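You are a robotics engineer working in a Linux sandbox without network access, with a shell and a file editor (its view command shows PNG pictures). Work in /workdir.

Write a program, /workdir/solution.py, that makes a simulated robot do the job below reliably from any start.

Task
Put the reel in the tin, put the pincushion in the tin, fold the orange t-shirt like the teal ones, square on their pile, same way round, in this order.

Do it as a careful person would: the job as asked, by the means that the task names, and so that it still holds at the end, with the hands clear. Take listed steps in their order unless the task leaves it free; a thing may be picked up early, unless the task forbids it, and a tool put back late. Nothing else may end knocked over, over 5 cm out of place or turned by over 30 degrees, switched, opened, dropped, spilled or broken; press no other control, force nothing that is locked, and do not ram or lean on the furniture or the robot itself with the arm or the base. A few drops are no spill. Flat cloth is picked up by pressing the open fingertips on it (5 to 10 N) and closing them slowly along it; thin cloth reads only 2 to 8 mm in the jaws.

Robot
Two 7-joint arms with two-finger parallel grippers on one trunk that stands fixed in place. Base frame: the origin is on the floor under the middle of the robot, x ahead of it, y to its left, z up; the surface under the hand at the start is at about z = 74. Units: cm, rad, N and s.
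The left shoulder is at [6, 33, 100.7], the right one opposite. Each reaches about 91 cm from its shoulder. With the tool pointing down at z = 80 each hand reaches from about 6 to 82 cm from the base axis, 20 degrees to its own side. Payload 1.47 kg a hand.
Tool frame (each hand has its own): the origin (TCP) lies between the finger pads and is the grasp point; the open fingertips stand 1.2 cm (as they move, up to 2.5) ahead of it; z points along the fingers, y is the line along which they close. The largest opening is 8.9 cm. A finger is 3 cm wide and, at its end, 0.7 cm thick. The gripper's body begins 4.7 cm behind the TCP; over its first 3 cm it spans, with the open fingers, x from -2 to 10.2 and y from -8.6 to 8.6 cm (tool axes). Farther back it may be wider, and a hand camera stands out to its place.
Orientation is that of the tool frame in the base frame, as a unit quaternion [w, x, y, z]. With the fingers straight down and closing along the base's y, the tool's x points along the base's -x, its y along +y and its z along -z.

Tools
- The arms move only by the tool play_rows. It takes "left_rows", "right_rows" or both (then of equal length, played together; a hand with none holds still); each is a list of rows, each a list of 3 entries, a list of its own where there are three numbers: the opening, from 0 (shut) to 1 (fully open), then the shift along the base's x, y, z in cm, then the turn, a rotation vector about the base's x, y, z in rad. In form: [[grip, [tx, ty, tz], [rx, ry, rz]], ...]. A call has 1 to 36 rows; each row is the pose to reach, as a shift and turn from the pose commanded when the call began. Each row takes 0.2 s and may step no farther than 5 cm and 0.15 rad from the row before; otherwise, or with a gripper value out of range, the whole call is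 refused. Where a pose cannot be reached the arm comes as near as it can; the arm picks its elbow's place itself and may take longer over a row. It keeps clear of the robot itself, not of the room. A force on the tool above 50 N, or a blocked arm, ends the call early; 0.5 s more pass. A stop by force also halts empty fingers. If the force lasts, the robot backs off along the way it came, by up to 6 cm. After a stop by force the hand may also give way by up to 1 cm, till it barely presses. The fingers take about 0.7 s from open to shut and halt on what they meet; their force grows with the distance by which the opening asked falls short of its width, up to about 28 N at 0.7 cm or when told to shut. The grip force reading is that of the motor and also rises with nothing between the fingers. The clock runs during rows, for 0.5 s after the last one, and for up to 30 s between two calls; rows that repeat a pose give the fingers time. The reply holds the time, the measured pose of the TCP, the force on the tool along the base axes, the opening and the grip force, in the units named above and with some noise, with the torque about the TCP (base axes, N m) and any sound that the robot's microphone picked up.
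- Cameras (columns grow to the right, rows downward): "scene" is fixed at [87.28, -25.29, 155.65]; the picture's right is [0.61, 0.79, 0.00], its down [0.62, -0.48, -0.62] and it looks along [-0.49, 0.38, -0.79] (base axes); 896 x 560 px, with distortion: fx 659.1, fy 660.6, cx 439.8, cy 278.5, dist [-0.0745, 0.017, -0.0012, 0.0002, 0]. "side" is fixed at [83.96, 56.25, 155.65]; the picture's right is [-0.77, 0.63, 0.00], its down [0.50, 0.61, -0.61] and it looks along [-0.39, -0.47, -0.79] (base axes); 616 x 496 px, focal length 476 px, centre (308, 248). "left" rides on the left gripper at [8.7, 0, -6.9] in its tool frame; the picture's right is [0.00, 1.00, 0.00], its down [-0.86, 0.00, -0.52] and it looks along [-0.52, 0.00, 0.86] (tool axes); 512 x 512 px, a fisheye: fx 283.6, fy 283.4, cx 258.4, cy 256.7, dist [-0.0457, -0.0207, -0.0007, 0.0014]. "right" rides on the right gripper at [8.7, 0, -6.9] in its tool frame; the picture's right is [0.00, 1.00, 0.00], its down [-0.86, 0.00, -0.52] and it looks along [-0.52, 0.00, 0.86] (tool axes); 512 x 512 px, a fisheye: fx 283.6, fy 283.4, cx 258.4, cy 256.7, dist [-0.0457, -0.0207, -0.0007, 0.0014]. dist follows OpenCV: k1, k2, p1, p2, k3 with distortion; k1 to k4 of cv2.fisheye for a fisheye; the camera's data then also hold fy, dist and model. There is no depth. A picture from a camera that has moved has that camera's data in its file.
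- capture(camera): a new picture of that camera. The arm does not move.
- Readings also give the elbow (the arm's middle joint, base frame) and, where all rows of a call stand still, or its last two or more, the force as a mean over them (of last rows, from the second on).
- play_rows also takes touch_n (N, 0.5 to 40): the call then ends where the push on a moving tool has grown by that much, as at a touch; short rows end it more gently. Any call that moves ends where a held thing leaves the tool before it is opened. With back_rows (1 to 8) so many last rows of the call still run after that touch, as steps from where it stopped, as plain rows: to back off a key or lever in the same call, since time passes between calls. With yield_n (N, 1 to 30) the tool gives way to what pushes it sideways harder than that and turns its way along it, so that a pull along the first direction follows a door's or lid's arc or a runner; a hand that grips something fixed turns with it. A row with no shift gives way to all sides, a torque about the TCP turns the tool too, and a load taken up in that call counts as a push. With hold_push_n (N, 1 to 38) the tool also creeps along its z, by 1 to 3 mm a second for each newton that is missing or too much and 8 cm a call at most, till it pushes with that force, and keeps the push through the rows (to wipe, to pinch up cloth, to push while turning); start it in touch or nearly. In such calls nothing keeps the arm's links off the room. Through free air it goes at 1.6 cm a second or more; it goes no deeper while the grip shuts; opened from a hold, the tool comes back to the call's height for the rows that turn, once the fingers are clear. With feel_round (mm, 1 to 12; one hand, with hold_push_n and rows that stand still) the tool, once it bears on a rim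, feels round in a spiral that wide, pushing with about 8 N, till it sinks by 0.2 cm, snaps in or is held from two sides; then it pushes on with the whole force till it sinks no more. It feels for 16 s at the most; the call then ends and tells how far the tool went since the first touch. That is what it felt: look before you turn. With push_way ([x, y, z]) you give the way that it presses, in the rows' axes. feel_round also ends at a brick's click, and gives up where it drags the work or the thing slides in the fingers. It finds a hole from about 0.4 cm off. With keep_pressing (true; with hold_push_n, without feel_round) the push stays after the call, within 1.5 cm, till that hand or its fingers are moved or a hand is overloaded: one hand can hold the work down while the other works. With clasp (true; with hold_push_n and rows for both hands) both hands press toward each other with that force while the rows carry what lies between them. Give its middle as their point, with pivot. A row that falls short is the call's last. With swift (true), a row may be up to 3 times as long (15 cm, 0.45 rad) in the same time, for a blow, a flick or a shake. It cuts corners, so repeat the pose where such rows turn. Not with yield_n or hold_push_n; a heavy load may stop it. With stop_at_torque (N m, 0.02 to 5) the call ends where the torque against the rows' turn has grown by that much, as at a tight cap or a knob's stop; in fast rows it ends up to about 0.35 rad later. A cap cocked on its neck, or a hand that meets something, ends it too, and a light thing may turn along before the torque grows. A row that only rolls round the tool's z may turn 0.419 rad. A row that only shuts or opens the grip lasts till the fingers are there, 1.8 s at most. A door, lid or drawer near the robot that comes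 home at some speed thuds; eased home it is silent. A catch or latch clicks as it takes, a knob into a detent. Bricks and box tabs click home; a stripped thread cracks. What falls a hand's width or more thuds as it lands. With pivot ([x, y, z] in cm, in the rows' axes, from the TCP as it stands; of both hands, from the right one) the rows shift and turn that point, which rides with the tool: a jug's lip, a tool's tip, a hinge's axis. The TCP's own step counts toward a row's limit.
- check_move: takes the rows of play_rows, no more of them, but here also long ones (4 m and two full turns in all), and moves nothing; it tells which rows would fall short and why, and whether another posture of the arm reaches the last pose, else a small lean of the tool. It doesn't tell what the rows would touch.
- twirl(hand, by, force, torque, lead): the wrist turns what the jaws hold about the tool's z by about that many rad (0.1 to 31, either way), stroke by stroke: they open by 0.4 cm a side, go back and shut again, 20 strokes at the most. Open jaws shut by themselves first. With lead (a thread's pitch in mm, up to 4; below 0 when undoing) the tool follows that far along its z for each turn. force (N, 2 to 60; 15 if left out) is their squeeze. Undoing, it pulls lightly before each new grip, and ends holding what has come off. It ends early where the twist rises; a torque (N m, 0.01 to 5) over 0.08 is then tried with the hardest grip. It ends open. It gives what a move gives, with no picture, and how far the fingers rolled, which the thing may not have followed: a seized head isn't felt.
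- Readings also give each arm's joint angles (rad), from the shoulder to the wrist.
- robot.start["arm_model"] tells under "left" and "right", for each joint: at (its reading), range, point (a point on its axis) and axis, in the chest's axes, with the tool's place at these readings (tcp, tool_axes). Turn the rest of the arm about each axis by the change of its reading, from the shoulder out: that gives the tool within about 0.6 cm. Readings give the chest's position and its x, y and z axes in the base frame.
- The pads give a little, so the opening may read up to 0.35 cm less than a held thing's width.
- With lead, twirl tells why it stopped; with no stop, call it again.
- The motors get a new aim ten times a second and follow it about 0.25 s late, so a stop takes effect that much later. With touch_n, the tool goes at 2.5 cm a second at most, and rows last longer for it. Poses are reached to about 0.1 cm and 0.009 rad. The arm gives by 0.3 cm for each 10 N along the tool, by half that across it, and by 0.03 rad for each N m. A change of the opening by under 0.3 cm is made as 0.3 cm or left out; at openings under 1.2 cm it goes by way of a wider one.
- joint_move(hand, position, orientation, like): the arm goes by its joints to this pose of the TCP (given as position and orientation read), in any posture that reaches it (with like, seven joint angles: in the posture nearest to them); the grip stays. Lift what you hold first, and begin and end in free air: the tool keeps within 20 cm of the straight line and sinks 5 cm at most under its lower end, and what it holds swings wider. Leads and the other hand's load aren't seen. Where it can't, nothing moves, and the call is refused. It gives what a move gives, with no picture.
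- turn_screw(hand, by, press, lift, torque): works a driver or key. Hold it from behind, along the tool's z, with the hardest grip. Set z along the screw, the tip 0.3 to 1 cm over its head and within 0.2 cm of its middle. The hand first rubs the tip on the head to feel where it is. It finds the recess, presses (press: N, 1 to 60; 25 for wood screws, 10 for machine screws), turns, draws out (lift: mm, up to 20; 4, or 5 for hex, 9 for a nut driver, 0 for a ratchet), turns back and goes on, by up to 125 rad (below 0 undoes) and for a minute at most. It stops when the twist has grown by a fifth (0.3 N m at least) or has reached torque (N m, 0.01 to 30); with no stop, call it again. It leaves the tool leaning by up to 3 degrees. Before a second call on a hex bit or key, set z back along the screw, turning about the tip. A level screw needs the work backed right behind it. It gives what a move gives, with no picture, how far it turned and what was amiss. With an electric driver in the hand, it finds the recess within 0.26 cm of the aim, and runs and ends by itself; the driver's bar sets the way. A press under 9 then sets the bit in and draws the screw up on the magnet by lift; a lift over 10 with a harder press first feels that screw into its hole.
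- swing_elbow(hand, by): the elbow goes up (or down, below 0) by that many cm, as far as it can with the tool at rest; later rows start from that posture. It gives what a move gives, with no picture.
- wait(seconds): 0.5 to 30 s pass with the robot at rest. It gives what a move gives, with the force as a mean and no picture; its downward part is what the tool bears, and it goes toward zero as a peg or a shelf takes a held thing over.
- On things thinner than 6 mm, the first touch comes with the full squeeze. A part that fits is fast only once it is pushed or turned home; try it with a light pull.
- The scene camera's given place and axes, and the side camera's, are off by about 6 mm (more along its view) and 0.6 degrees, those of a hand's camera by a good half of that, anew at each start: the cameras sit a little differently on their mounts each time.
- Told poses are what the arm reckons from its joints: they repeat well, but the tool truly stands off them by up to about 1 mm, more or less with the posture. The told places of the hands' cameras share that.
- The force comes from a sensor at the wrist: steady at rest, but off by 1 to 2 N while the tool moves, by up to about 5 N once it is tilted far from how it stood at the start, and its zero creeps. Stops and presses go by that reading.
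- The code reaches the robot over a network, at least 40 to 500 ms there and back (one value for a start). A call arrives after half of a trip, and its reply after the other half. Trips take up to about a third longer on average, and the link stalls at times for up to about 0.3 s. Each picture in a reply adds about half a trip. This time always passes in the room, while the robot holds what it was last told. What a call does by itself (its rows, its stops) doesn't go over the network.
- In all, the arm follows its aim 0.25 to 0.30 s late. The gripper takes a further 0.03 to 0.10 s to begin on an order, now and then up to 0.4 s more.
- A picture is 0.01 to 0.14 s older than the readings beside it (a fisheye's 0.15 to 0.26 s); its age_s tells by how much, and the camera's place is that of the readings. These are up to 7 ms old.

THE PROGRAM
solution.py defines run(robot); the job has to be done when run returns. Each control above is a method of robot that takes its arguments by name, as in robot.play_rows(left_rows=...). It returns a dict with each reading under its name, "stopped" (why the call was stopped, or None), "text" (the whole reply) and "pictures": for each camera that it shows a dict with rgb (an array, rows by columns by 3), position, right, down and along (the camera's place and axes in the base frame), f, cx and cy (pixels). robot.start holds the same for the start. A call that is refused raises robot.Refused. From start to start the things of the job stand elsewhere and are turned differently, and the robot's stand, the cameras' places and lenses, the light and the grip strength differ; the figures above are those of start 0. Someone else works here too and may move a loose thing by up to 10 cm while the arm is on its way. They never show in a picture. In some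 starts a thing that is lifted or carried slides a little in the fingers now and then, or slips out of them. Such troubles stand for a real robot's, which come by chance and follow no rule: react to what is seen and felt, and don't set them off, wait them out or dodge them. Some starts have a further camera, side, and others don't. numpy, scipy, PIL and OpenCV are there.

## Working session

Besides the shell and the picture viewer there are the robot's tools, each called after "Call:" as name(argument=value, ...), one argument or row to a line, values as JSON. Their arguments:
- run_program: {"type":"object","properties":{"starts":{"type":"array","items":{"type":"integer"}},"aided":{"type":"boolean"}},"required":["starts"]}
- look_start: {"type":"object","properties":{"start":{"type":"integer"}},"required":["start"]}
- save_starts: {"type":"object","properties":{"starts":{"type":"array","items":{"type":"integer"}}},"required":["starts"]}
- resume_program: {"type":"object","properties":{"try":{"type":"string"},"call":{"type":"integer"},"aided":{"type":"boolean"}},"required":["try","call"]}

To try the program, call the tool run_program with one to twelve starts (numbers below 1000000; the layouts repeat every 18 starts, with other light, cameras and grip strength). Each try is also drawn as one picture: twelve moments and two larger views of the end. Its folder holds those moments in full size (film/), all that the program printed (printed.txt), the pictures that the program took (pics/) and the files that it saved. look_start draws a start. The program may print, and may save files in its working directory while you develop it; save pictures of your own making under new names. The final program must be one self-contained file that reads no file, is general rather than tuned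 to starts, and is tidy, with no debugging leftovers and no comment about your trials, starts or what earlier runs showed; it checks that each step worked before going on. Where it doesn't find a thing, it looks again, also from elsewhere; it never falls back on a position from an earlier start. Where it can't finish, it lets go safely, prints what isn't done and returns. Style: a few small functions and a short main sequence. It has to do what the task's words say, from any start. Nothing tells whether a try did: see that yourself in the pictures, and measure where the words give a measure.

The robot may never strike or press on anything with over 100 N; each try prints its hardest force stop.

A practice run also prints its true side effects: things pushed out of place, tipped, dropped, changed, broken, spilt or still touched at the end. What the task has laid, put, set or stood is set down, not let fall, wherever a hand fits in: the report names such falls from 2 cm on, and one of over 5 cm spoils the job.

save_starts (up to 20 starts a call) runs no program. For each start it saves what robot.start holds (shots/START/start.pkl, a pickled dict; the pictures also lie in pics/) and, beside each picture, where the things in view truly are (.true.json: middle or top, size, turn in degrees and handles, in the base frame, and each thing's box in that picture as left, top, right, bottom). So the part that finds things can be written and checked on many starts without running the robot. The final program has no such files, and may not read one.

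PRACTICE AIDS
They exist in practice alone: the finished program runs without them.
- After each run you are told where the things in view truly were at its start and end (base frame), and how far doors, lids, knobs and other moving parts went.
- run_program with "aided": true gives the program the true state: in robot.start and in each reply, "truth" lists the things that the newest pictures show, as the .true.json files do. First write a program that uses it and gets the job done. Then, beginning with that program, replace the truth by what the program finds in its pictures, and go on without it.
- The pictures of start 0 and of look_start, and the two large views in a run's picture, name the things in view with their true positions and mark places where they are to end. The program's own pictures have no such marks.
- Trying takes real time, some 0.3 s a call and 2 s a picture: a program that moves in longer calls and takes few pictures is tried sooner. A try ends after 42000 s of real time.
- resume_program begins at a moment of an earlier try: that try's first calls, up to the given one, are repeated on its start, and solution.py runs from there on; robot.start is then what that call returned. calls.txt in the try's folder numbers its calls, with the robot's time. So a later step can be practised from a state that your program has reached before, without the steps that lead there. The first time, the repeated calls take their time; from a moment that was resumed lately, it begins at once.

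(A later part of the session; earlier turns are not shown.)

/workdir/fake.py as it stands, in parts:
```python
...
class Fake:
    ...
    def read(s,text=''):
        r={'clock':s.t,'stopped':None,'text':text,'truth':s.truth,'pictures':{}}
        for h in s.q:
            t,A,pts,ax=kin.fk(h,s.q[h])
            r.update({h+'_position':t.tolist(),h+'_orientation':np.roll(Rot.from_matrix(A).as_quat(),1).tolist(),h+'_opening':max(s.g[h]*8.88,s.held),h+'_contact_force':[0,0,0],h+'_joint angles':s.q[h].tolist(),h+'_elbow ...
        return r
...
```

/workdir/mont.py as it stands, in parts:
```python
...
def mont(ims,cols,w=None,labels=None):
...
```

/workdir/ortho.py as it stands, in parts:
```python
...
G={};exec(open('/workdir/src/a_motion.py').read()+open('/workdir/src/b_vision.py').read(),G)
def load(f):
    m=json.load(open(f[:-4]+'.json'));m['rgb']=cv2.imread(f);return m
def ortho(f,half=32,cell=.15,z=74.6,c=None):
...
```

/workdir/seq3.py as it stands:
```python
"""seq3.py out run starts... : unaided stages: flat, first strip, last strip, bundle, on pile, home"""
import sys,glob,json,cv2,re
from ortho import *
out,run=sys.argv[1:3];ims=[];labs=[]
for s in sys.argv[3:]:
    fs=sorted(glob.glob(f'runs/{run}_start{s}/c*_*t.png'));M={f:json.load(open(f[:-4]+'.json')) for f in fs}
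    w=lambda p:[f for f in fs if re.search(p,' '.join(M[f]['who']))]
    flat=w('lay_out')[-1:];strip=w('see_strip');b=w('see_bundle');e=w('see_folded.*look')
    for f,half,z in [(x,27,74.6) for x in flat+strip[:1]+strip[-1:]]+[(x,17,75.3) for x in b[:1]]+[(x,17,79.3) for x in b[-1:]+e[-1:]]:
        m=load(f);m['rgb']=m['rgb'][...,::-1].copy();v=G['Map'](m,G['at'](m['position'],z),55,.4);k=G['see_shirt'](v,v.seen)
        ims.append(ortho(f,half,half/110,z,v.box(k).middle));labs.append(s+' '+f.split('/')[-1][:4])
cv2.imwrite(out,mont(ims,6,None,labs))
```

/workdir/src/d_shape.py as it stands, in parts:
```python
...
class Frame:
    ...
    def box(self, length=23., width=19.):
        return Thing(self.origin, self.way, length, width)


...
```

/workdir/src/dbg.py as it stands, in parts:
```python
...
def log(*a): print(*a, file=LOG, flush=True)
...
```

```bash
cd /workdir && for s in 76 94; do echo == $s; grep -A1 -E 'lay_by_hem' runs/024_start$s/log.txt | cut -c1-330 | head -44; done; echo == 58;  grep -A1 -E 'lay_by_hem' runs/019_start58/log.txt | cut -c1-330; echo == 92;  grep -A1 -E 'lay_by_hem' runs/024_start92/log.txt | cut -c1-330
```

```text
== 76
#92 play_ 18 ['pinch:1013', 'lay_by_hem:1204'] t=193.3 r=3179 L[62.0,-28.0,81.4] F[0.3,0.1,0.3] o=4.64 e=16 q=[0.6,1.2,0.3,1.1,-0.8,0.2,0.6] R[44.1,-51.6,81.3] F[-0.2,-0.1,0.7] o=4.67 e=-35 q=[0.0,0.1,-0.5,2.4,0.1,0.6,0.2]
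#93 play_ 4 ['pinch:1015', 'lay_by_hem:1204'] t=194.9 r=3208 L[62.1,-27.9,76.9] F[-1.3,0.9,4.7] o=4.64 e=15 q=[0.6,1.3,0.3,1.0,-0.8,0.1,0.6] R[44.2,-51.6,76.6] F[-1.0,-0.3,4.4] o=4.67 e=-35 q=[-0.0,0.3,-0.4,2.4,0.2,0.5,0.1]
#94 play_ 4 ['pinch:1020', 'lay_by_hem:1204'] t=196.8 r=3284 L[60.4,-29.7,76.9] F[-0.4,-0.6,5.9] o=0.44 e=14 q=[0.7,1.3,0.2,1.0,-0.8,0.1,0.7] R[45.8,-49.9,76.7] F[-1.7,-1.5,9.7] o=0.32 e=-35 q=[0.0,0.3,-0.4,2.4,0.2,0.5,0.2]
M grip True [0.44, 0.32]
#95 play_ 28 ['lay_by_hem:1213', 'lay_out:1258'] t=203.4 r=3644 L[37.0,-44.2,120.8] F[0.9,-1.0,-0.3] o=0.28 e=13 q=[1.1,0.7,0.1,1.1,-0.5,-0.1,2.4] R[56.7,-66.3,122.1] F[-0.7,0.4,0.9] o=0.28 e=-38 q=[-0.2,0.3,-0.6,1.1,0.2,1.5,-1.5]
#96 play_ 18 ['lay_by_hem:1214', 'lay_out:1258'] t=208.0 r=3790 L[69.8,-15.3,77.4] F[0.5,-0.1,0.1] o=0.28 e=19 q=[0.5,1.2,0.3,1.0,-0.5,0.5,1.7] R[87.9,-34.4,77.4] F[-0.2,-0.5,2.2] o=0.28 e=-30 q=[0.1,1.2,-0.2,1.0,0.5,0.3,-1.1]
#97 play_ 5 ['let_go:1034', 'lay_by_hem:1215'] t=210.6 r=3850 L[69.6,-15.2,87.4] F[0.2,0.0,-0.1] o=4.36 e=19 q=[0.5,1.0,0.4,1.0,-0.4,0.7,1.6] R[87.9,-34.5,87.2] F[-0.6,-0.4,1.8] o=4.36 e=-29 q=[0.2,1.0,-0.3,1.1,0.5,0.4,-1.1]
#98 play_ 24 ['look_at_cloth:811', 'lay_out:1250'] t=216.3 r=3863 L[37.1,36.0,120.0] F[0.5,-0.2,-0.8] o=8.88 e=30 q=[-0.3,-0.5,0.1,1.8,0.1,1.8,-0.1] R[57.0,-39.9,113.9] F[-0.3,0.0,1.4] o=4.36 e=-33 q=[0.6,0.0,-0.7,1.5,0.0,1.4,-0.0]
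--
#100 play_ 16 ['pinch:1013', 'lay_by_hem:1204'] t=221.8 r=3880 L[64.0,-12.4,82.2] F[0.6,-0.3,-0.4] o=4.67 e=21 q=[0.4,0.9,0.4,1.2,-0.5,0.7,1.8] R[89.1,-35.8,82.5] F[-1.0,-0.8,1.5] o=4.64 e=-34 q=[0.0,1.2,-0.2,0.9,0.9,0.6,-1.6]
#101 play_ 4 ['pinch:1015', 'lay_by_hem:1204'] t=223.4 r=3904 L[64.0,-12.4,77.2] F[0.3,-0.1,0.7] o=4.67 e=21 q=[0.4,1.0,0.4,1.2,-0.5,0.7,1.8] R[89.1,-35.6,77.8] F[-1.7,-0.8,6.1] o=4.67 e=-34 q=[0.0,1.3,-0.2,0.8,0.9,0.5,-1.7]
#102 play_ 4 ['pinch:1020', 'lay_by_hem:1204'] t=225.9 r=3989 L[65.8,-13.9,77.0] F[0.5,0.0,0.4] o=0.68 e=19 q=[0.4,1.1,0.4,1.1,-0.5,0.7,1.7] R[87.2,-34.3,77.2] F[-0.6,-1.0,3.5] o=0.24 e=-33 q=[0.0,1.2,-0.1,1.0,1.0,0.4,-1.7]
M grip True [0.68, 0.24]
#103 play_ 18 ['lay_by_hem:1213', 'lay_out:1258'] t=231.0 r=4208 L[37.1,-44.4,121.3] F[0.2,0.0,-0.6] o=0.64 e=13 q=[1.1,0.7,0.1,1.1,-0.7,-0.1,2.6] R[56.8,-66.5,122.5] F[0.2,0.0,0.8] o=0.24 e=-39 q=[-0.3,0.4,-0.5,1.0,0.2,1.5,-1.5]
#104 play_ 18 ['lay_by_hem:1214', 'lay_out:1258'] t=235.7 r=4410 L[69.8,-15.2,77.4] F[0.3,0.1,0.5] o=0.44 e=19 q=[0.4,1.2,0.4,1.0,-0.6,0.6,1.7] R[88.0,-34.4,77.4] F[-0.2,-0.1,2.6] o=0.24 e=-30 q=[0.1,1.2,-0.2,1.0,0.5,0.3,-1.1]
#105 play_ 5 ['let_go:1034', 'lay_by_hem:1215'] t=238.4 r=4473 L[69.7,-15.3,87.3] F[0.3,0.1,0.0] o=4.44 e=20 q=[0.4,1.0,0.5,1.0,-0.5,0.7,1.7] R[87.9,-34.4,87.2] F[-0.3,-0.9,2.3] o=4.36 e=-30 q=[0.2,1.0,-0.3,1.1,0.4,0.4,-1.0]
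#106 play_ 24 ['look_at_cloth:811', 'lay_out:1250'] t=244.1 r=4486 L[37.0,36.0,120.1] F[0.5,0.1,-0.5] o=8.88 e=28 q=[-0.4,-0.5,0.2,1.8,0.1,1.8,-0.1] R[57.1,-39.8,113.9] F[0.2,-0.1,0.7] o=4.36 e=-33 q=[0.5,0.0,-0.7,1.6,0.0,1.4,-0.0]
== 94
#91 play_ 18 ['pinch:1013', 'lay_by_hem:1204'] t=163.2 r=2496 L[64.6,-25.4,81.7] F[-1.8,-0.2,0.1] o=4.67 e=16 q=[0.6,1.1,0.1,1.1,-0.9,-0.0,0.9] R[50.4,-52.3,81.3] F[0.0,0.0,-0.2] o=4.72 e=-35 q=[0.0,0.3,-0.5,2.2,0.2,0.7,0.0]
#92 play_ 4 ['pinch:1015', 'lay_by_hem:1204'] t=164.6 r=2532 L[64.8,-25.5,77.1] F[-3.5,1.6,4.9] o=4.72 e=14 q=[0.7,1.3,0.0,1.0,-0.8,-0.1,0.9] R[50.4,-52.5,76.5] F[0.5,0.5,2.1] o=4.72 e=-35 q=[0.0,0.4,-0.4,2.2,0.3,0.6,-0.1]
#93 play_ 4 ['pinch:1020', 'lay_by_hem:1204'] t=166.0 r=2599 L[63.3,-27.3,76.8] F[-1.2,0.7,4.0] o=0.33 e=13 q=[0.7,1.3,0.0,1.0,-0.8,-0.1,1.0] R[51.7,-50.6,76.6] F[-1.4,-1.5,8.3] o=0.25 e=-34 q=[0.1,0.4,-0.4,2.2,0.3,0.6,-0.0]
M grip True [0.33, 0.25]
#94 play_ 27 ['lay_by_hem:1213', 'lay_out:1258'] t=172.2 r=2908 L[36.8,-44.3,121.1] F[-0.5,-1.4,-0.8] o=0.28 e=13 q=[1.1,0.7,0.1,1.1,-0.5,-0.0,2.5] R[57.1,-66.8,122.2] F[-1.6,1.0,-0.5] o=0.25 e=-38 q=[-0.1,0.3,-0.6,1.1,0.2,1.4,-1.5]
#95 play_ 18 ['lay_by_hem:1214', 'lay_out:1258'] t=176.6 r=3127 L[69.2,-15.6,77.3] F[-1.4,-0.3,-0.3] o=0.28 e=19 q=[0.4,1.2,0.4,1.0,-0.5,0.5,1.7] R[87.8,-34.5,77.3] F[0.0,-0.3,-0.6] o=0.25 e=-29 q=[0.2,1.2,-0.3,1.0,0.6,0.3,-1.2]
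#96 play_ 5 ['let_go:1034', 'lay_by_hem:1215'] t=179.0 r=3171 L[69.2,-15.6,87.1] F[-1.2,-0.2,0.2] o=4.45 e=20 q=[0.4,1.0,0.4,1.0,-0.5,0.7,1.7] R[87.7,-34.4,87.1] F[0.2,-0.3,-0.4] o=4.4 e=-29 q=[0.2,1.0,-0.4,1.1,0.6,0.4,-1.1]
#97 play_ 24 ['look_at_cloth:811', 'lay_out:1250'] t=185.2 r=3182 L[37.0,36.0,120.2] F[-0.1,0.0,-0.1] o=8.88 e=29 q=[-0.3,-0.5,0.2,1.8,0.1,1.8,-0.1] R[56.9,-40.4,114.0] F[-0.1,-0.3,-0.4] o=4.4 e=-33 q=[0.7,0.0,-0.8,1.5,0.0,1.4,-0.0]
--
#99 play_ 16 ['pinch:1013', 'lay_by_hem:1204'] t=190.2 r=3194 L[64.5,-12.5,82.3] F[-0.8,0.1,0.2] o=4.67 e=22 q=[0.3,1.0,0.5,1.2,-0.5,0.8,1.7] R[88.7,-36.2,82.5] F[0.0,0.2,-0.2] o=4.67 e=-34 q=[0.0,1.2,-0.3,0.8,1.0,0.7,-1.6]
#100 play_ 4 ['pinch:1015', 'lay_by_hem:1204'] t=192.4 r=3239 L[64.4,-12.5,77.1] F[-0.9,-0.3,0.8] o=4.67 e=21 q=[0.4,1.0,0.4,1.2,-0.5,0.7,1.7] R[88.8,-36.1,77.6] F[-0.4,-0.2,3.4] o=4.67 e=-34 q=[0.0,1.3,-0.2,0.8,1.0,0.6,-1.6]
#101 play_ 4 ['pinch:1020', 'lay_by_hem:1204'] t=194.6 r=3318 L[66.1,-14.0,76.8] F[-0.6,-0.4,2.1] o=0.28 e=19 q=[0.4,1.1,0.4,1.0,-0.5,0.7,1.7] R[86.8,-34.6,77.0] F[0.3,-0.2,2.2] o=0.25 e=-33 q=[0.0,1.2,-0.2,1.0,1.0,0.5,-1.7]
M grip True [0.28, 0.25]
#102 play_ 18 ['lay_by_hem:1213', 'lay_out:1258'] t=199.0 r=3527 L[37.6,-44.3,121.3] F[-1.7,-0.1,-0.6] o=0.25 e=13 q=[1.1,0.7,0.1,1.1,-0.7,-0.1,2.6] R[57.0,-67.1,122.4] F[-0.2,0.2,-0.4] o=0.25 e=-37 q=[0.0,0.4,-0.9,1.0,0.4,1.5,-1.6]
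   TEXT ['left hand out of reach, approached as far as the arm can: row 18 (row 18: the arm would meet the other arm; short by 0.8 cm and 0.035 rad)']
#103 play_ 18 ['lay_by_hem:1214', 'lay_out:1258'] t=203.5 r=3700 L[69.1,-15.5,77.3] F[-1.8,-0.4,0.4] o=0.2 e=19 q=[0.4,1.2,0.4,1.0,-0.5,0.5,1.7] R[87.8,-34.4,77.3] F[-0.3,-0.5,0.5] o=0.25 e=-28 q=[0.3,1.2,-0.5,1.0,0.9,0.4,-1.3]
#104 play_ 5 ['let_go:1034', 'lay_by_hem:1215'] t=205.3 r=3729 L[69.1,-15.5,87.4] F[-1.0,-0.4,0.2] o=4.4 e=20 q=[0.4,1.0,0.4,1.0,-0.5,0.7,1.7] R[87.8,-34.4,87.4] F[0.0,-0.4,0.2] o=4.4 e=-27 q=[0.3,1.1,-0.6,1.1,0.8,0.5,-1.2]
#105 play_ 24 ['look_at_cloth:811', 'lay_out:1250'] t=210.7 r=3738 L[37.0,36.0,119.9] F[-0.1,0.0,-0.4] o=8.88 e=29 q=[-0.3,-0.5,0.2,1.8,0.1,1.8,-0.1] R[57.0,-40.3,113.9] F[-0.2,0.1,0.3] o=4.4 e=-31 q=[1.1,0.1,-1.4,1.5,0.2,1.4,-0.1]
== 58
#99 play_ 18 ['pinch:1009', 'lay_by_hem:1196'] t=189.8 r=1813 L[63.4,-26.0,81.5] F[-0.3,-0.3,-0.7] o=4.68 e=16 q=[0.6,1.1,0.3,1.1,-0.8,0.1,0.7] R[47.6,-53.0,81.3] F[0.1,-0.1,0.5] o=4.76 e=-34 q=[0.1,0.3,-0.6,2.3,0.2,0.7,0.0]
#100 play_ 3 ['pinch:1011', 'lay_by_hem:1196'] t=191.2 r=1831 L[63.6,-26.1,77.0] F[-0.6,0.6,3.4] o=4.68 e=15 q=[0.6,1.2,0.2,1.1,-0.7,0.1,0.7] R[47.7,-53.0,76.6] F[0.1,0.2,4.8] o=4.76 e=-34 q=[0.1,0.4,-0.5,2.3,0.3,0.6,-0.1]
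#101 play_ 4 ['pinch:1016', 'lay_by_hem:1196'] t=192.8 r=1887 L[62.0,-28.0,76.8] F[-0.3,1.3,4.1] o=0.2 e=14 q=[0.6,1.3,0.2,1.0,-0.8,0.1,0.8] R[49.0,-51.3,76.8] F[-1.5,-1.9,10.5] o=0.4 e=-34 q=[0.1,0.4,-0.5,2.2,0.3,0.6,-0.0]
M grip True [0.2, 0.4]
#102 play_ 27 ['lay_by_hem:1204', 'lay_out:1236'] t=199.2 r=2068 L[39.0,-43.2,121.2] F[-0.3,0.3,-1.1] o=0.2 e=14 q=[1.0,0.7,0.2,1.1,-0.5,0.0,2.3] R[58.9,-64.8,122.1] F[-0.3,0.1,0.2] o=0.36 e=-37 q=[-0.0,0.4,-0.7,1.1,0.3,1.4,-1.5]
#103 play_ 18 ['lay_by_hem:1205', 'lay_out:1236'] t=203.7 r=2205 L[69.4,-15.4,77.3] F[-0.1,-0.5,0.5] o=0.2 e=19 q=[0.5,1.2,0.3,1.0,-0.5,0.5,1.7] R[88.0,-34.2,77.3] F[-0.2,-0.2,0.5] o=0.36 e=-29 q=[0.2,1.2,-0.3,1.0,0.7,0.3,-1.2]
#104 play_ 5 ['let_go:1029', 'lay_by_hem:1206'] t=206.2 r=2250 L[69.3,-15.4,87.1] F[-0.1,0.2,0.0] o=4.36 e=20 q=[0.4,1.0,0.4,1.0,-0.4,0.7,1.7] R[88.0,-34.2,87.3] F[0.3,-0.1,0.5] o=4.36 e=-29 q=[0.2,1.0,-0.4,1.1,0.6,0.4,-1.2]
#105 play_ 24 ['look_at_cloth:807', 'lay_out:1228'] t=212.5 r=2260 L[37.0,36.0,120.1] F[0.2,-0.1,0.1] o=8.88 e=29 q=[-0.3,-0.5,0.2,1.8,0.1,1.8,-0.1] R[57.2,-40.1,114.0] F[0.2,0.1,0.1] o=4.36 e=-33 q=[0.7,0.1,-0.9,1.5,0.1,1.4,-0.0]
== 92
#93 play_ 18 ['pinch:1013', 'lay_by_hem:1204'] t=174.0 r=2765 L[62.0,-24.1,81.5] F[-0.5,0.2,0.2] o=4.67 e=16 q=[0.6,1.1,0.4,1.1,-0.7,0.6,0.5] R[43.3,-48.1,81.3] F[0.4,-0.1,-0.3] o=4.67 e=-35 q=[-0.0,0.1,-0.3,2.5,0.0,0.6,0.3]
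#94 play_ 4 ['pinch:1015', 'lay_by_hem:1204'] t=175.5 r=2802 L[62.1,-24.0,76.9] F[-1.3,0.5,4.6] o=4.72 e=15 q=[0.6,1.2,0.4,1.0,-0.7,0.5,0.5] R[43.3,-48.3,76.6] F[-0.3,-0.3,3.9] o=4.67 e=-35 q=[-0.1,0.2,-0.3,2.5,0.1,0.5,0.2]
#95 play_ 4 ['pinch:1020', 'lay_by_hem:1204'] t=177.0 r=2884 L[60.6,-25.8,77.0] F[0.8,0.6,6.2] o=0.32 e=14 q=[0.6,1.2,0.3,1.0,-0.7,0.5,0.5] R[44.9,-46.6,76.7] F[-1.3,-1.1,8.4] o=0.32 e=-35 q=[-0.0,0.2,-0.3,2.5,0.1,0.5,0.3]
M grip True [0.32, 0.32]
#96 play_ 28 ['lay_by_hem:1213', 'lay_out:1258'] t=183.6 r=3122 L[37.3,-43.2,120.9] F[-0.5,-0.2,-0.4] o=0.27 e=14 q=[1.0,0.6,0.3,1.1,-0.5,0.1,2.3] R[56.9,-63.0,122.0] F[0.1,-0.5,0.0] o=0.32 e=-38 q=[-0.2,0.3,-0.5,1.1,0.2,1.5,-1.4]
#97 play_ 18 ['lay_by_hem:1214', 'lay_out:1258'] t=188.3 r=3261 L[69.1,-11.7,77.3] F[-0.3,0.2,0.3] o=0.27 e=19 q=[0.4,1.1,0.3,1.0,-0.4,0.7,1.6] R[87.4,-30.5,77.4] F[0.1,-0.4,1.2] o=0.32 e=-30 q=[0.1,1.2,-0.2,1.1,0.3,0.3,-1.0]
#98 play_ 5 ['let_go:1034', 'lay_by_hem:1215'] t=190.2 r=3297 L[69.0,-11.8,87.1] F[-0.5,0.2,0.4] o=4.35 e=20 q=[0.4,1.0,0.3,1.0,-0.4,0.9,1.6] R[87.4,-30.6,87.4] F[0.5,-1.1,0.8] o=4.32 e=-30 q=[0.2,1.0,-0.2,1.1,0.3,0.4,-0.9]
#99 play_ 23 ['look_at_cloth:811', 'lay_out:1250'] t=195.5 r=3309 L[37.1,36.0,120.0] F[0.1,0.2,-0.1] o=8.88 e=31 q=[-0.2,-0.4,0.1,1.8,0.0,1.8,-0.0] R[56.5,-36.7,113.8] F[0.6,-0.4,0.1] o=4.32 e=-33 q=[0.4,-0.0,-0.5,1.6,-0.0,1.4,0.0]
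```

```bash
cd /workdir && cat ortho.py | head -40; cat > v76.py <<'E'
import sys,cv2
from ortho import *
fs=['024_start76/c091_right','024_start76/c099_right','024_start76/c107_right','024_start94/c090_right','024_start94/c098_right','024_start94/c106_right']
ims=[ortho('runs/'+f+'.png',45,45/210,74.5,np.array([58,-35,74.])) for f in fs]
cv2.imwrite('view/a.png',mont(ims,3,None,fs))
E
python3 v76.py
```

```text
"""ortho.py out cols half cell file... : top-down redraw of hand pictures with truth marks"""
import sys,cv2,json,numpy as np
from mont import mont
G={};exec(open('/workdir/src/a_motion.py').read()+open('/workdir/src/b_vision.py').read(),G)
def load(f):
    m=json.load(open(f[:-4]+'.json'));m['rgb']=cv2.imread(f);return m
def ortho(f,half=32,cell=.15,z=74.6,c=None):
    m=load(f);T=m.get('truth')
    if c is None:
        c=np.array(m['position'])+np.array(m['along'])*(m['position'][2]-74)/max(-m['along'][2],.3)
        if T and T['neck'][2]>70:c=np.array(T['centre'])
    v=G['Map'](m,G['at'](c,z),half,cell,rows=(-1,0,0),columns=(0,-1,0));im=v.rgb.copy()
    if T:
        for k,p in enumerate(T['own_corners']+[T['neck']]):
            i=((np.array(p)-v.origin)@v.axes.T/v.cell).astype(int);cv2.putText(im,'0123N'[k],(int(i[1])-4,int(i[0])+4),0,.45,(255,255,255),1)
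    return im
if __name__=='__main__':
    fs=sys.argv[5:]
    cv2.imwrite(sys.argv[1],mont([ortho(f,float(sys.argv[3]),float(sys.argv[4])) for f in fs],int(sys.argv[2]),None,[f.split('/')[-2][9:]+' '+f.split('/')[-1][:4] for f in fs]))
```

View /workdir/view/a.png

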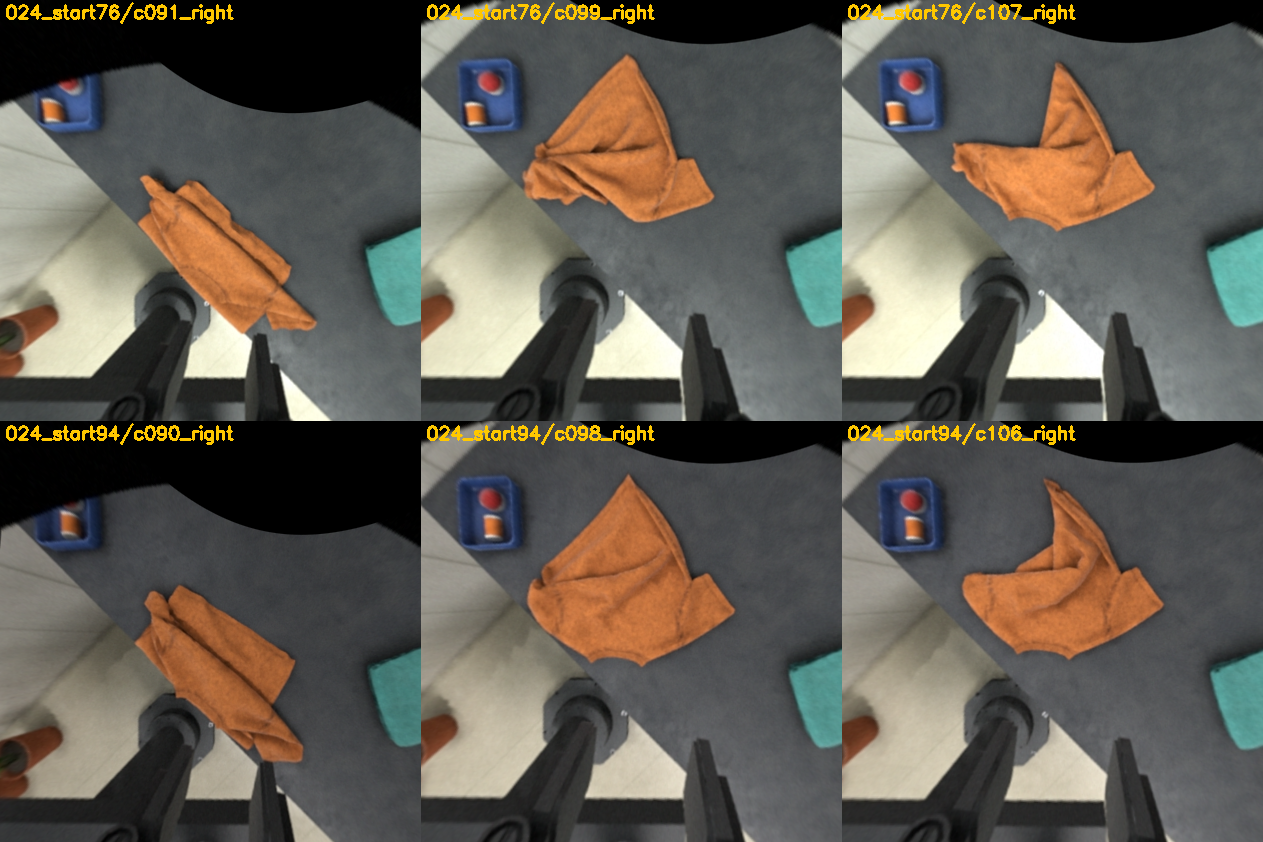

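```bash
cd /workdir && cat > h1.py <<'E'
"""h1.py out run_start... : the first lay with the fingers' footprints"""
import sys,glob,json,cv2,re
from ortho import *
exec(open('src/d_shape.py').read()+open('src/e_air.py').read(),G)
ims=[];labs=[]
for s in sys.argv[2:]:
    fs=sorted(glob.glob(f'runs/{s}/c*_*t.png'));M={f:json.load(open(f[:-4]+'.json')) for f in fs}
    f=[f for f in fs if 'lay_out' in ' '.join(M[f]['who'])][0]
    m=load(f);m['rgb']=m['rgb'][...,::-1].copy();v=G['Map'](m,G['at'](m['position'],74.4),55,.2);k=G['see_shirt'](v,v.seen)
    c=v.box(k).middle
    im=ortho(f,30,30/160,74.4,c)
    L=[l for l in open(f'runs/{s}/log.txt') if 'pinch' in l and 'lay_by_hem' in l][1:3]
    for l in L:
        for h,x,y,z in re.findall(r'([LR])\[([-\d.]+),([-\d.]+),([-\d.]+)\]',l):
            cv2.circle(im,(int(160-(float(y)-c[1])*160/30),int(160-(float(x)-c[0])*160/30)),2,(255,255,255),-1)
    ims.append(im);labs.append(s)
cv2.imwrite(sys.argv[1],mont(ims,4,None,labs))
E
python3 h1.py view/a.png 024_start76 024_start94 019_start58 018_start40 017_start22 016_start4 024_start92 024_start110 024_start83 024_start101 023_start74 019_start65
```

```text
(no output)
```

View /workdir/view/a.png

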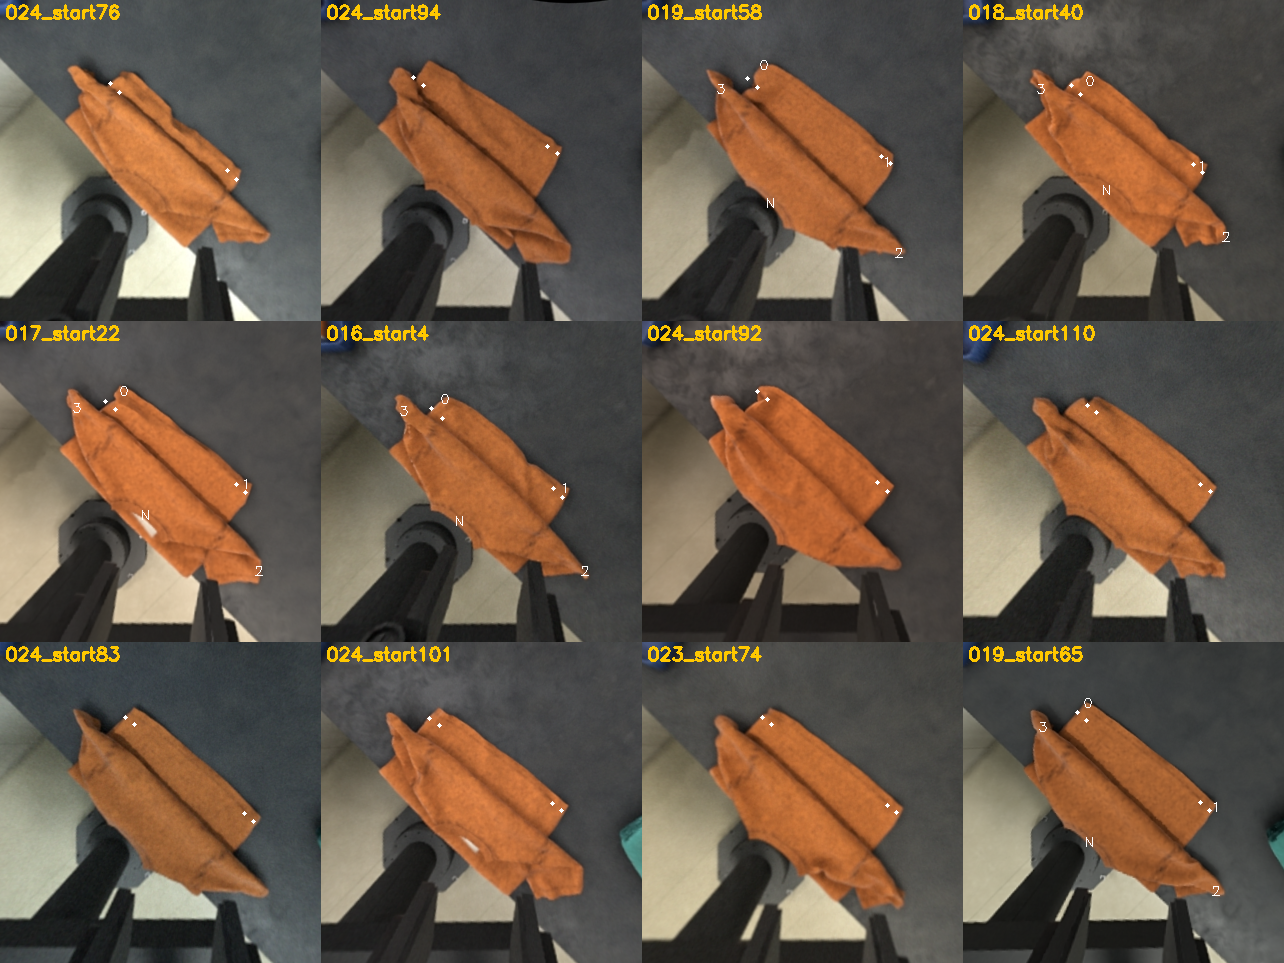

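```bash
cd /workdir; cat src/f_fold.py src/g_pile.py; cat fin.py
```

```text
# ---------------------------------------------------------------- folding

CREASE = 8.3        # how far from the middle line the sides are folded
APART = 13.6        # how far apart the hands hold an end of the folded shirt
GRIP = 3.8          # how deep the shoulders are gripped, so that the folded sleeves are held too
OVERLAP = 1.9       # how far beyond the hem the hands take the shoulders


def half_widths(frame, cloth, sign, stations):
    return np.array([extent(frame, cloth, sign * frame.left, -sign * along) for along in stations])


def turn_in(rig, frame, edge, end, lift):
    """Pinch a point of the shirt's side, lift it till the cloth hangs free and lay it over at end; False if missed."""
    inward, depth = -np.sign(frame.local(edge)[1]) * frame.left, 3.
    start = edge + depth * inward
    hand, half = handiest(start, start + .3 * (end - start)), gap(start, end) / 2
    camera = beside(hand, (start + end) / 2, inward)
    if not pinch(rig, {hand: (edge, inward, camera)}, depth):
        return False
    sideways, lengthways = inward * (inward @ (end - start)), frame.way * (frame.way @ (end - start))
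    arc = [(.22, 0, .45 * half + 3), (.55, 0, half + 1.5 + lift), (.8, .4, .55 * half + 3 + .4 * lift), (1, 1, 1.9)]
    rig.move({hand: [touching(hand, start + over * sideways + along * lengthways, clearance, camera)
                     for over, along, clearance in arc]}, step=3)
    let_go(rig, {hand: 3.5 * inward})
    return True


def finger_fits(scene, p):
    """Whether a fingertip can come down on the table at p."""
    return scene.table.depth(p) > 1.2 and all(scene.last[name].distance(p) > 3.2 for name in ('tin', 'pile'))


def fold_sleeve(rig, scene, frame, cloth, sign):
    """Turn one side of the shirt in by its sleeve."""
    stations = np.arange(25, 37, .5)
    widths = half_widths(frame, cloth, sign, stations)
    best = np.argmax(widths - .3 * np.abs(stations - 30))
    along, width = stations[best], widths[best]
    while width > 17 and not finger_fits(scene, frame.spot(along, sign * (width + 2))):
        width -= .3
    return turn_in(rig, frame, frame.spot(along, sign * width), frame.spot(along, sign * (2 * CREASE - width + 4.3)), 0)


def fold_corner(rig, frame, cloth, sign):
    """Turn in a corner of the hem that has not followed its sleeve."""
    q = frame.local(cloth) * (1, sign)
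    along = q[np.argmax(q[:, 1] - .35 * q[:, 0]), 0] + 2.2
    width = half_widths(frame, cloth, sign, [along])[0]
    end = frame.spot(min(along, 3), sign * np.clip(16.5 - width, 2.6, 4.6))
    return turn_in(rig, frame, frame.spot(along, sign * width), end, 2)


def strip_frame(frame, cloth):
    """The frame of the shirt with its sides folded in, which lies about at the given frame."""
    box = rectangle(cloth, frame.way)
    middle = Frame(box.middle, box.way)
    return middle.moved(-extent(middle, cloth, -box.way, 0, 2))


def see_strip(scene, frame):
    cloth, _ = look_at_cloth(scene, frame.spot(22), 46, .7)
    return strip_frame(frame, cloth), cloth


def fold_sides(rig, scene, frame, cloth):
    """Fold both sides in; returns the frame and the points of the strip."""
    folds = {-1: 0, 1: 0}
    for _ in range(9):
        sleeves = [sign for sign in folds if half_widths(frame, cloth, sign, range(24, 37)).max() > CREASE + 6]
        corners = [sign for sign in folds if half_widths(frame, cloth, sign, range(1, 10)).max() > 11.2 and folds[sign] < 2]
        if not sleeves and not corners:
            return strip_frame(frame, cloth), cloth
        for sign in sleeves or corners:
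            if not (fold_sleeve(rig, scene, frame, cloth, sign) if sleeves else fold_corner(rig, frame, cloth, sign)):
                break
            folds[sign] += not sleeves
        cloth = see_strip(scene, frame)[1]
    raise Failed('the sides of the shirt are not folded in')


class Pair:
    """Both hands side by side on an end of the shirt, closing along it; the frames point away from the robot.

    A hand's camera is on its outer side if the wrist rolls so far. The wrists lean apart, the more if it doesn't.
    """

    def __init__(self, rig, frames):
        self.rig, self.sides, self.held = rig, {}, {}
        for hand in HANDS:
            roll = max(abs(angle(outward(hand, f.spot(0, SIDE[hand] * APART / 2)), SIDE[hand] * f.left)) for f in frames)
            self.sides[hand] = SIDE[hand] if roll < 156 else -SIDE[hand]
        self.lean = .1 if self.sides == SIDE else .36

    def camera(self, hand, frame):
        return self.sides[hand] * (frame.left - self.lean * SIDE[hand] * UP)

    def take(self, frame, cloth, depth, scoop):
        """Pinch the cloth's near end; returns how far along the frame the hands hold it, or None."""
        side = APART / 2 - 3.5 * self.lean
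        ends = {hand: -extent(frame, cloth, -frame.way, -SIDE[hand] * APART / 2) for hand in HANDS}
        middle = np.mean([*ends.values()])
        self.held = {hand: (end - middle, SIDE[hand] * (side - .2)) for hand, end in ends.items()}
        grips = {hand: (frame.spot(end, SIDE[hand] * side), frame.way, self.camera(hand, frame)) for hand, end in ends.items()}
        return middle + depth if pinch(self.rig, grips, depth, scoop) else None

    def carry(self, path, step=3.2):
        """Take what the hands hold through (frame, clearance, scoop, least rows); returns whether they kept it."""
        self.rig.move({hand: [(*touching(hand, frame.spot(*self.held[hand]), clearance, self.camera(hand, frame),
                                         -scoop * self.sides[hand], True), rows)
                              for frame, clearance, scoop, rows in path] for hand in HANDS}, step=step)
        return has_cloth(self.rig, *HANDS)


def pull_in(frame):
    """How far the strip is drawn toward its collar, so that both hands reach beyond its hem."""
    pulls = np.arange(22, 5, -2)
    return float(np.interp(81, [stretch(frame, pull - OVERLAP - 3, APART) for pull in pulls], pulls))


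def place_strip(rig, scene, frame, cloth):
    """Slide the strip to where its shoulders lie on the table and both hands can fold it."""
    def lacks(middle):
        strip = middle.moved(-21)
        pull = pull_in(strip)
        corners = np.array([strip.spot(along, side) for along in (0, 44) for side in (-9, 9)])
        return [5.3 - scene.table.depth(corners).min(),
                2 - space(middle.box(44, 20), scene.last['tin']),
                -7 - space(middle.moved(pull / 2 - 2).box(40 + pull, 20), scene.last['pile']),
                29 - min(gap(strip.spot(38 + pull, -SIDE[h] * APART / 2), SHOULDER[OTHER[h]]) for h in HANDS),
                stretch(strip, pull - OVERLAP - 3, APART) - 84,
                stretch(strip, 41, APART) - 80,
                stretch(strip, 39 + pull, APART) - 84]

    for _ in range(3):
        goal = settle(frame.moved(21), lambda f: [*lacks(f), .3 * abs(frame.local(f.spot(-17))[1])])
        if max(lacks(frame.moved(21))) < 1.8 or goal.near(frame.moved(21), 1, 3):
            break
        along, side = frame.local(goal.spot(21)) - (42, 0)
        lead = 12 if along < -abs(side) else 32
        slide(rig, frame.moved(lead), goal.moved(lead - 21))
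        frame, cloth = see_strip(scene, goal.moved(-21))
    return frame, cloth


def fold_across(rig, frame, cloth):
    """Draw the strip nearer and bring its shoulders over its hem; returns the frame of the folded shirt, or None."""
    pull = pull_in(frame)
    end = frame.moved(pull - OVERLAP).reversed()
    pair = Pair(rig, [end.moved(-42), end])
    grip = pair.take(end, cloth, GRIP, 6)
    if grip is None:
        return None
    back = grip - pull
    legs = [[(grip, 2), (back, 3)], [(.8 * back, 10.8), (.5 * back, 18)], [(.22 * back, 12.4)], [(0, 3.4)]]
    if not all(pair.carry([(end.moved(along), clearance, 0, 1) for along, clearance in leg]) for leg in legs):
        return None
    let_go(rig, dict.fromkeys(HANDS, 4 * end.way - .8 * UP))
    return end.moved(-8)


def fold(rig, scene, frame, cloth):
    """Fold the flat shirt; returns the frame at the middle of the bundle, pointing to its collar."""
    frame, cloth = fold_sides(rig, scene, frame, cloth)
    for _ in range(4):
        box = rectangle(cloth, frame.way)
        if box.length < 37 or box.width > 25:
            raise Failed('the sides of the shirt did not stay folded in')
        frame, cloth = place_strip(rig, scene, frame, cloth)
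        bundle = fold_across(rig, frame, cloth)
        if bundle:
            return bundle
        put_down(rig, scene)
        frame, cloth = see_strip(scene, frame)
    raise Failed('the shoulders of the shirt could not be gripped')


# ---------------------------------------------------------------- onto the pile

def see_bundle(scene, frame, under=0.):
    return see_folded(scene, frame, under + 1.2, ('orange',))


def unreachable(scene, frame):
    """What a place of a folded shirt lacks for both hands to take it up or lay it there."""
    back = frame.reversed()
    return [-1 - scene.table.depth(frame.box().outline()).min(), 1 - space(frame.box(), scene.last['tin']),
            stretch(back, 8, APART) - 79, .25 * (stretch(back, 8, APART) - 70)]


def bring_together(rig, scene, bundle, pile):
    """Slide the pile, and if need be the folded shirt, to where both hands reach them; returns the shirt's place."""
    def pile_lacks(frame):
        crowding = 3 - space(frame.box(), bundle.box())
        return [*unreachable(scene, frame), stretch(frame.reversed(), -11, APART) - 83, .3 * crowding]

    def bundle_lacks(frame):
        fingers = np.array([frame.spot(-14, side * APART / 2) for side in (1, -1)])
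        return [*unreachable(scene, frame), 2.5 - space(frame.box(), goal.box()), 3.5 - scene.table.depth(fingers).min()]

    bundle, _ = see_bundle(scene, bundle)
    goal = settle(Frame(pile.frame.origin, bundle.way), pile_lacks)
    aside = settle(bundle, bundle_lacks)
    for _ in range(3):
        if max(bundle_lacks(bundle)) < 1.5 or bundle.near(aside, 2, 10):
            break
        slide(rig, bundle, aside, .5)
        bundle, _ = see_bundle(scene, aside)
    pile.slide_to(goal, 2.5, 12)
    return see_bundle(scene, bundle)


def lay_on_pile(rig, bundle, cloth, pile):
    """Lift the folded shirt by its fold, bring its collar to the pile's, and lay it down from there."""
    pair = Pair(rig, [bundle.moved(-8), pile.moved(-8), pile.moved(11)])
    grip = pair.take(bundle, cloth, 3, 12)
    if grip is None:
        return False
    hang, end = extent(bundle, cloth, bundle.way, 0, 9) - grip, pile.moved(grip - 1.3)
    lifted, above, high = bundle.moved(grip + 5), end.moved(hang), PILE_HEIGHT + hang + 4
    if not pair.carry([(bundle.moved(grip + 1), 6, 12, 1), (lifted, high, 12, 1), (lifted.toward(above, .5), high, 20, 1),
                       (above, high, 20, 1), (above, high, 20, 3)]):
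        return False
    pair.carry([(end.moved(along), PILE_HEIGHT + clearance, scoop, 1) for along, clearance, scoop in
                [(hang - 1.5, hang - 1, 20), (.5 * hang, .5 * hang + 1.5, 20), (2, 4, 12), (0, 1.2, 12)]], 2.5)
    let_go(rig, dict.fromkeys(HANDS, 1.5 * UP - pile.way))
    return True


def misfit(frame, cloth, under):
    """The largest distance between an edge of the cloth and that of the cloth under it."""
    top, below = frame.local(cloth), frame.local(under)
    return np.abs([top.min(0) - below.min(0), top.max(0) - below.max(0)]).max()


def put_on_pile(rig, scene, bundle, pile):
    """Returns whether the shirt came to lie square on the pile."""
    for _ in range(4):
        bundle, cloth = bring_together(rig, scene, bundle, pile)
        box = rectangle(cloth, bundle.way)
        if box.length > 30 or box.width > 27:
            raise Failed('the shirt did not stay folded')
        if lay_on_pile(rig, bundle, cloth, pile.frame):
            pile.loaded = True
            return misfit(pile.frame, see_bundle(scene, pile.frame, PILE_HEIGHT)[1], pile.cloth) < 2.8
        put_down(rig, scene)
    raise Failed('the folded shirt could not be gripped')
"""fin.py out run starts... : last top view of the loaded pile, to scale, collar up, with the teal outline (22.9x18.9) and the bare pile's fit"""
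from tf import *
out,run=sys.argv[1:3];ims=[];labs=[]
for s in sys.argv[3:]:
    d=f'runs/{run}_start{s}';o=L[int(s)%18];best=None
    fs=sorted(glob.glob(d+'/pics/*_left.json')+glob.glob(d+'/pics/*_right.json'),key=lambda f:int(f.split('/')[-1].split('_')[0]))
    fs=[f for f in fs if 'true' not in f]
    for f in fs[::-1]:
        p=load(f);p['jaws']=8.88;h=f[:-5].split('_')[-1];f0=[x for x in fs if h in x][0]
        p['rgb']=cv2.LUT(p['rgb'],colour_curves(load(f0)['rgb']))
        v=Map(p,at(o['pile'][0],79.3),24,.15);m=see_shirt(v,v.seen,('orange','teal'))
        if m is None or not v.whole(m): continue
        b=rectangle(v.points[m],o['pile'][1])
        if gap(b.middle,p['position'])<22 or best is None: best=(f,p,b)
        if gap(b.middle,p['position'])<22: break
    if best is None: print(s,'none');continue
    f,p,b=best;v=Map(p,at(b.middle,79.3),16,.1,rows=-b.way,columns=-across(b.way));im=v.rgb[...,::-1].copy()
    cv2.rectangle(im,(160-94,160-114),(160+94,160+114),(255,255,255),1);cv2.line(im,(160,20),(160,60),(255,255,255),1)
    ims.append(im);labs.append(f'{s} {b.length:.1f}x{b.width:.1f} {gap(b.middle,o["pile"][0]):.1f}cm {angle(o["pile"][1],b.way):.0f}d')
cv2.imwrite(out,mont(ims,4,None,labs))
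```

```bash
cd /workdir && python3 seq3.py view/a.png 024 83 105 101 92 72 && cat dry.py | head -80
```

```text
import sys,os,pickle,numpy as np
sys.path.insert(0,'/workdir');D=f'/tmp/dry{os.getpid()%1 if not os.environ.get("D") else os.environ["D"]}';os.makedirs(D,exist_ok=True);os.chdir(D)
from fake import Fake
import json,glob
L=pickle.load(open('/workdir/layouts.pkl','rb'))
src=open('/workdir/solution.py').read();V=os.environ.get('V')
for i in map(int,sys.argv[1:]):
    G={};exec(compile(src,'solution.py','exec'),G);o=L[i];R=Fake(i);Frame=G['Frame'];at=G['at']
    tb=G['Table'].__new__(G['Table']);tb.inward=o['inward'];tb.near=o['near'];tb.left=G['across'](tb.inward);G['Table']=lambda p:tb
    things={n:G['Thing'](*o[n]) for n in('tin','pile')};G['put_in_tin']=lambda *a:None
    if things['pile'].way@tb.inward<0: things['pile'].way=-things['pile'].way
    sh=[t for f in glob.glob(f'/workdir/shots/{i}/pics/*.true.json') for t in json.load(open(f))['things'] if t['name'].startswith('orange')][0]
    things['shirt']=G['Thing'](np.array(sh['centre']),tb.inward,20,20)
    import copy
    def find(s,n,hand=None):
        for k in things: s.last[k]=s.last.get(k) or copy.deepcopy(things[k])
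        s.last[n]=copy.deepcopy(things[n]);s.view(things[n].middle,40,hand);return s.last[n]
    G['Scene'].find=find;G['see']=lambda n,*a,**k:copy.deepcopy(things.get(n))
    S={'f':None,'poly':np.array(sh['corners']),'half':None,'z':.5}
    def wrap(name,after=None,before=None):
        f=G[name]
        def g(*a,**k):
            if before: before(*a,**k)
            r=f(*a,**k)
            if after: after(r,*a,**k)
            return r
        G[name]=g
    def paint():
        pl=things['pile'];T=[(np.array([pl.middle*[1,1,0]+[0,0,78]+pl.way*a*11.4+G['across'](pl.way)*b*9.4 for a,b in((1,1),(1,-1),(-1,-1),(-1,1))]),(60,170,160))]
        if S['f'] is None: return T+[(S['poly'],(200,100,40))]
        l,r=S['half'];P=np.array([S['f'].spot(a,b)+[0,0,S['z']] for a,b in np.concatenate([l,r[::-1]*(1,-1)])])
        return T+[(P,(200,100,40))]
    R.paint=paint
    def rel(f): return f'(s{f.origin@tb.left:.0f} d{tb.depth(f.origin):.0f} a{G["angle"](tb.inward,f.way):.0f})'
    def tin_after(r,rig,scene,goal): print('  tin',(at(goal-things['tin'].middle,0)@np.array([tb.left,tb.inward]).T).round(0));things['tin'].middle=goal.copy()
    wrap('slide_tin',tin_after)
    def lanes(r,scene): S['first'],S['lane']=r;print('  lanes',rel(r[0]),rel(r[1]),'short',G['shortfall'](r[1]),'pile',rel(Frame(things['pile'].middle,things['pile'].way)))
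    wrap('choose_lanes',lanes)
    def ff(scene,toward=None):
        if toward is not None: return S['first'].spot(39,0),toward
        scene.find('shirt');s=np.array(sh['own_corners'][3]);w=G['level'](s-sh['centre']);return at(s,75)-w*.5,w
    G['find_flap']=ff
    def tip_before(rig,top): S['f']=None;S['poly']=[top,top+[-5,8,-30],top+[-1,-1,-39],top+[3,-8,-30]]
    wrap('lowest_tip',lambda r,*a:V and print('  tip err',None if r is None else (r-S['poly'][2]).round(1)),tip_before)
    F=G['FLAT'];N=np.array([(0,9.8),(43,9.2),(41,0)]);B=np.array([(-11,9.8),(11,9.3)])
    def opened(r,rig,scene,lane,toward):
        far=max(d for d in range(1,32) if G['stretch'](Frame(lane.spot(45.5,2.5),tb.inward).moved(d).reversed(),0,45)<88 or d==1)
        S['f']=Frame(lane.spot(45.5-min(far-8,22)-0,-2),G['turned'](lane.way,5));h=np.array([(0,15.5),(14,16),(16,22),(20,20)]);S['half']=[h,h]
    wrap('open_by_sleeves',opened)
    def laid(r,rig,table,corners,now,lane): S['f']=Frame(lane.spot(G['shortfall'](lane)+.6,.5),G['turned'](lane.way,2));S['half']=[F,F]
    wrap('lay_by_hem',laid)
    tb.free_to_right=lambda *a:[23,21,22,35,26,28.5,24,34,33,28,18.5,29,28.5,18.5,36,23.5,31.5,19][i]
    def slid(r,rig,here,there,top=0,force=5):
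        if top>3: things['pile']=G['Thing'](there.spot(*here.local(things['pile'].middle)),G['turned'](things['pile'].way,.95*G['angle'](here.way,there.way)),22.9,18.9)
        if top<3 or top>4.5: q=here.local(S['f'].origin);S['f']=Frame(there.spot(*q),G['turned'](S['f'].way,.95*G['angle'](here.way,there.way)))
        print('  slide',top,rel(here),rel(there))
    wrap('slide',slid)
    def side(r,rig,table,frame,cloth,sign): S['half'][sign<0]=N if sign<0 else np.array([(0,8),(5,14.5),(20,9),(43,9.2),(41,0)])
    wrap('fold_sleeve',side)
    def corner(r,rig,frame,cloth,sign): S['half'][sign<0]=N
    wrap('fold_corner',corner)
    def acr(r,rig,frame,cloth): print('  across',rel(frame),'pull',round(G['pull_in'](frame)),rel(r));S['f']=r;S['half']=[B,B];S['z']=1.2
    wrap('fold_across',acr)
    def drawn(r,rig,frame,cloth,pile): S['f']=Frame(pile.spot(*S.get('off',(0,0))),pile.way);S['z']=5.4;print('  lay',rel(frame),rel(pile),'space',round(G['space'](frame.box(),pile.box()),1),'radii',[round(G['stretch'](f.reversed(),a,13.6)) for f,a in((frame,8),(pile,-11),(pile,8))])
    wrap('lay_on_pile',drawn)
    if os.environ.get('S'): wrap('settle',lambda r,f,lacks:print('    settle',rel(f),np.round(lacks(f),1),'->',rel(r),np.round(lacks(r),1)))
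    print('==',i)
    G['run'](R);G['LOG'].flush();print('  t',round(R.t))
    prev=''
    for l in open('log.txt'):
        if '!!' in l: print('   ',prev[:62].split('t=')[0],l.strip()[5:170])
        elif l[0]!='#' and 'TEXT' not in l and V: print('    ',l.strip())
        prev=l
```

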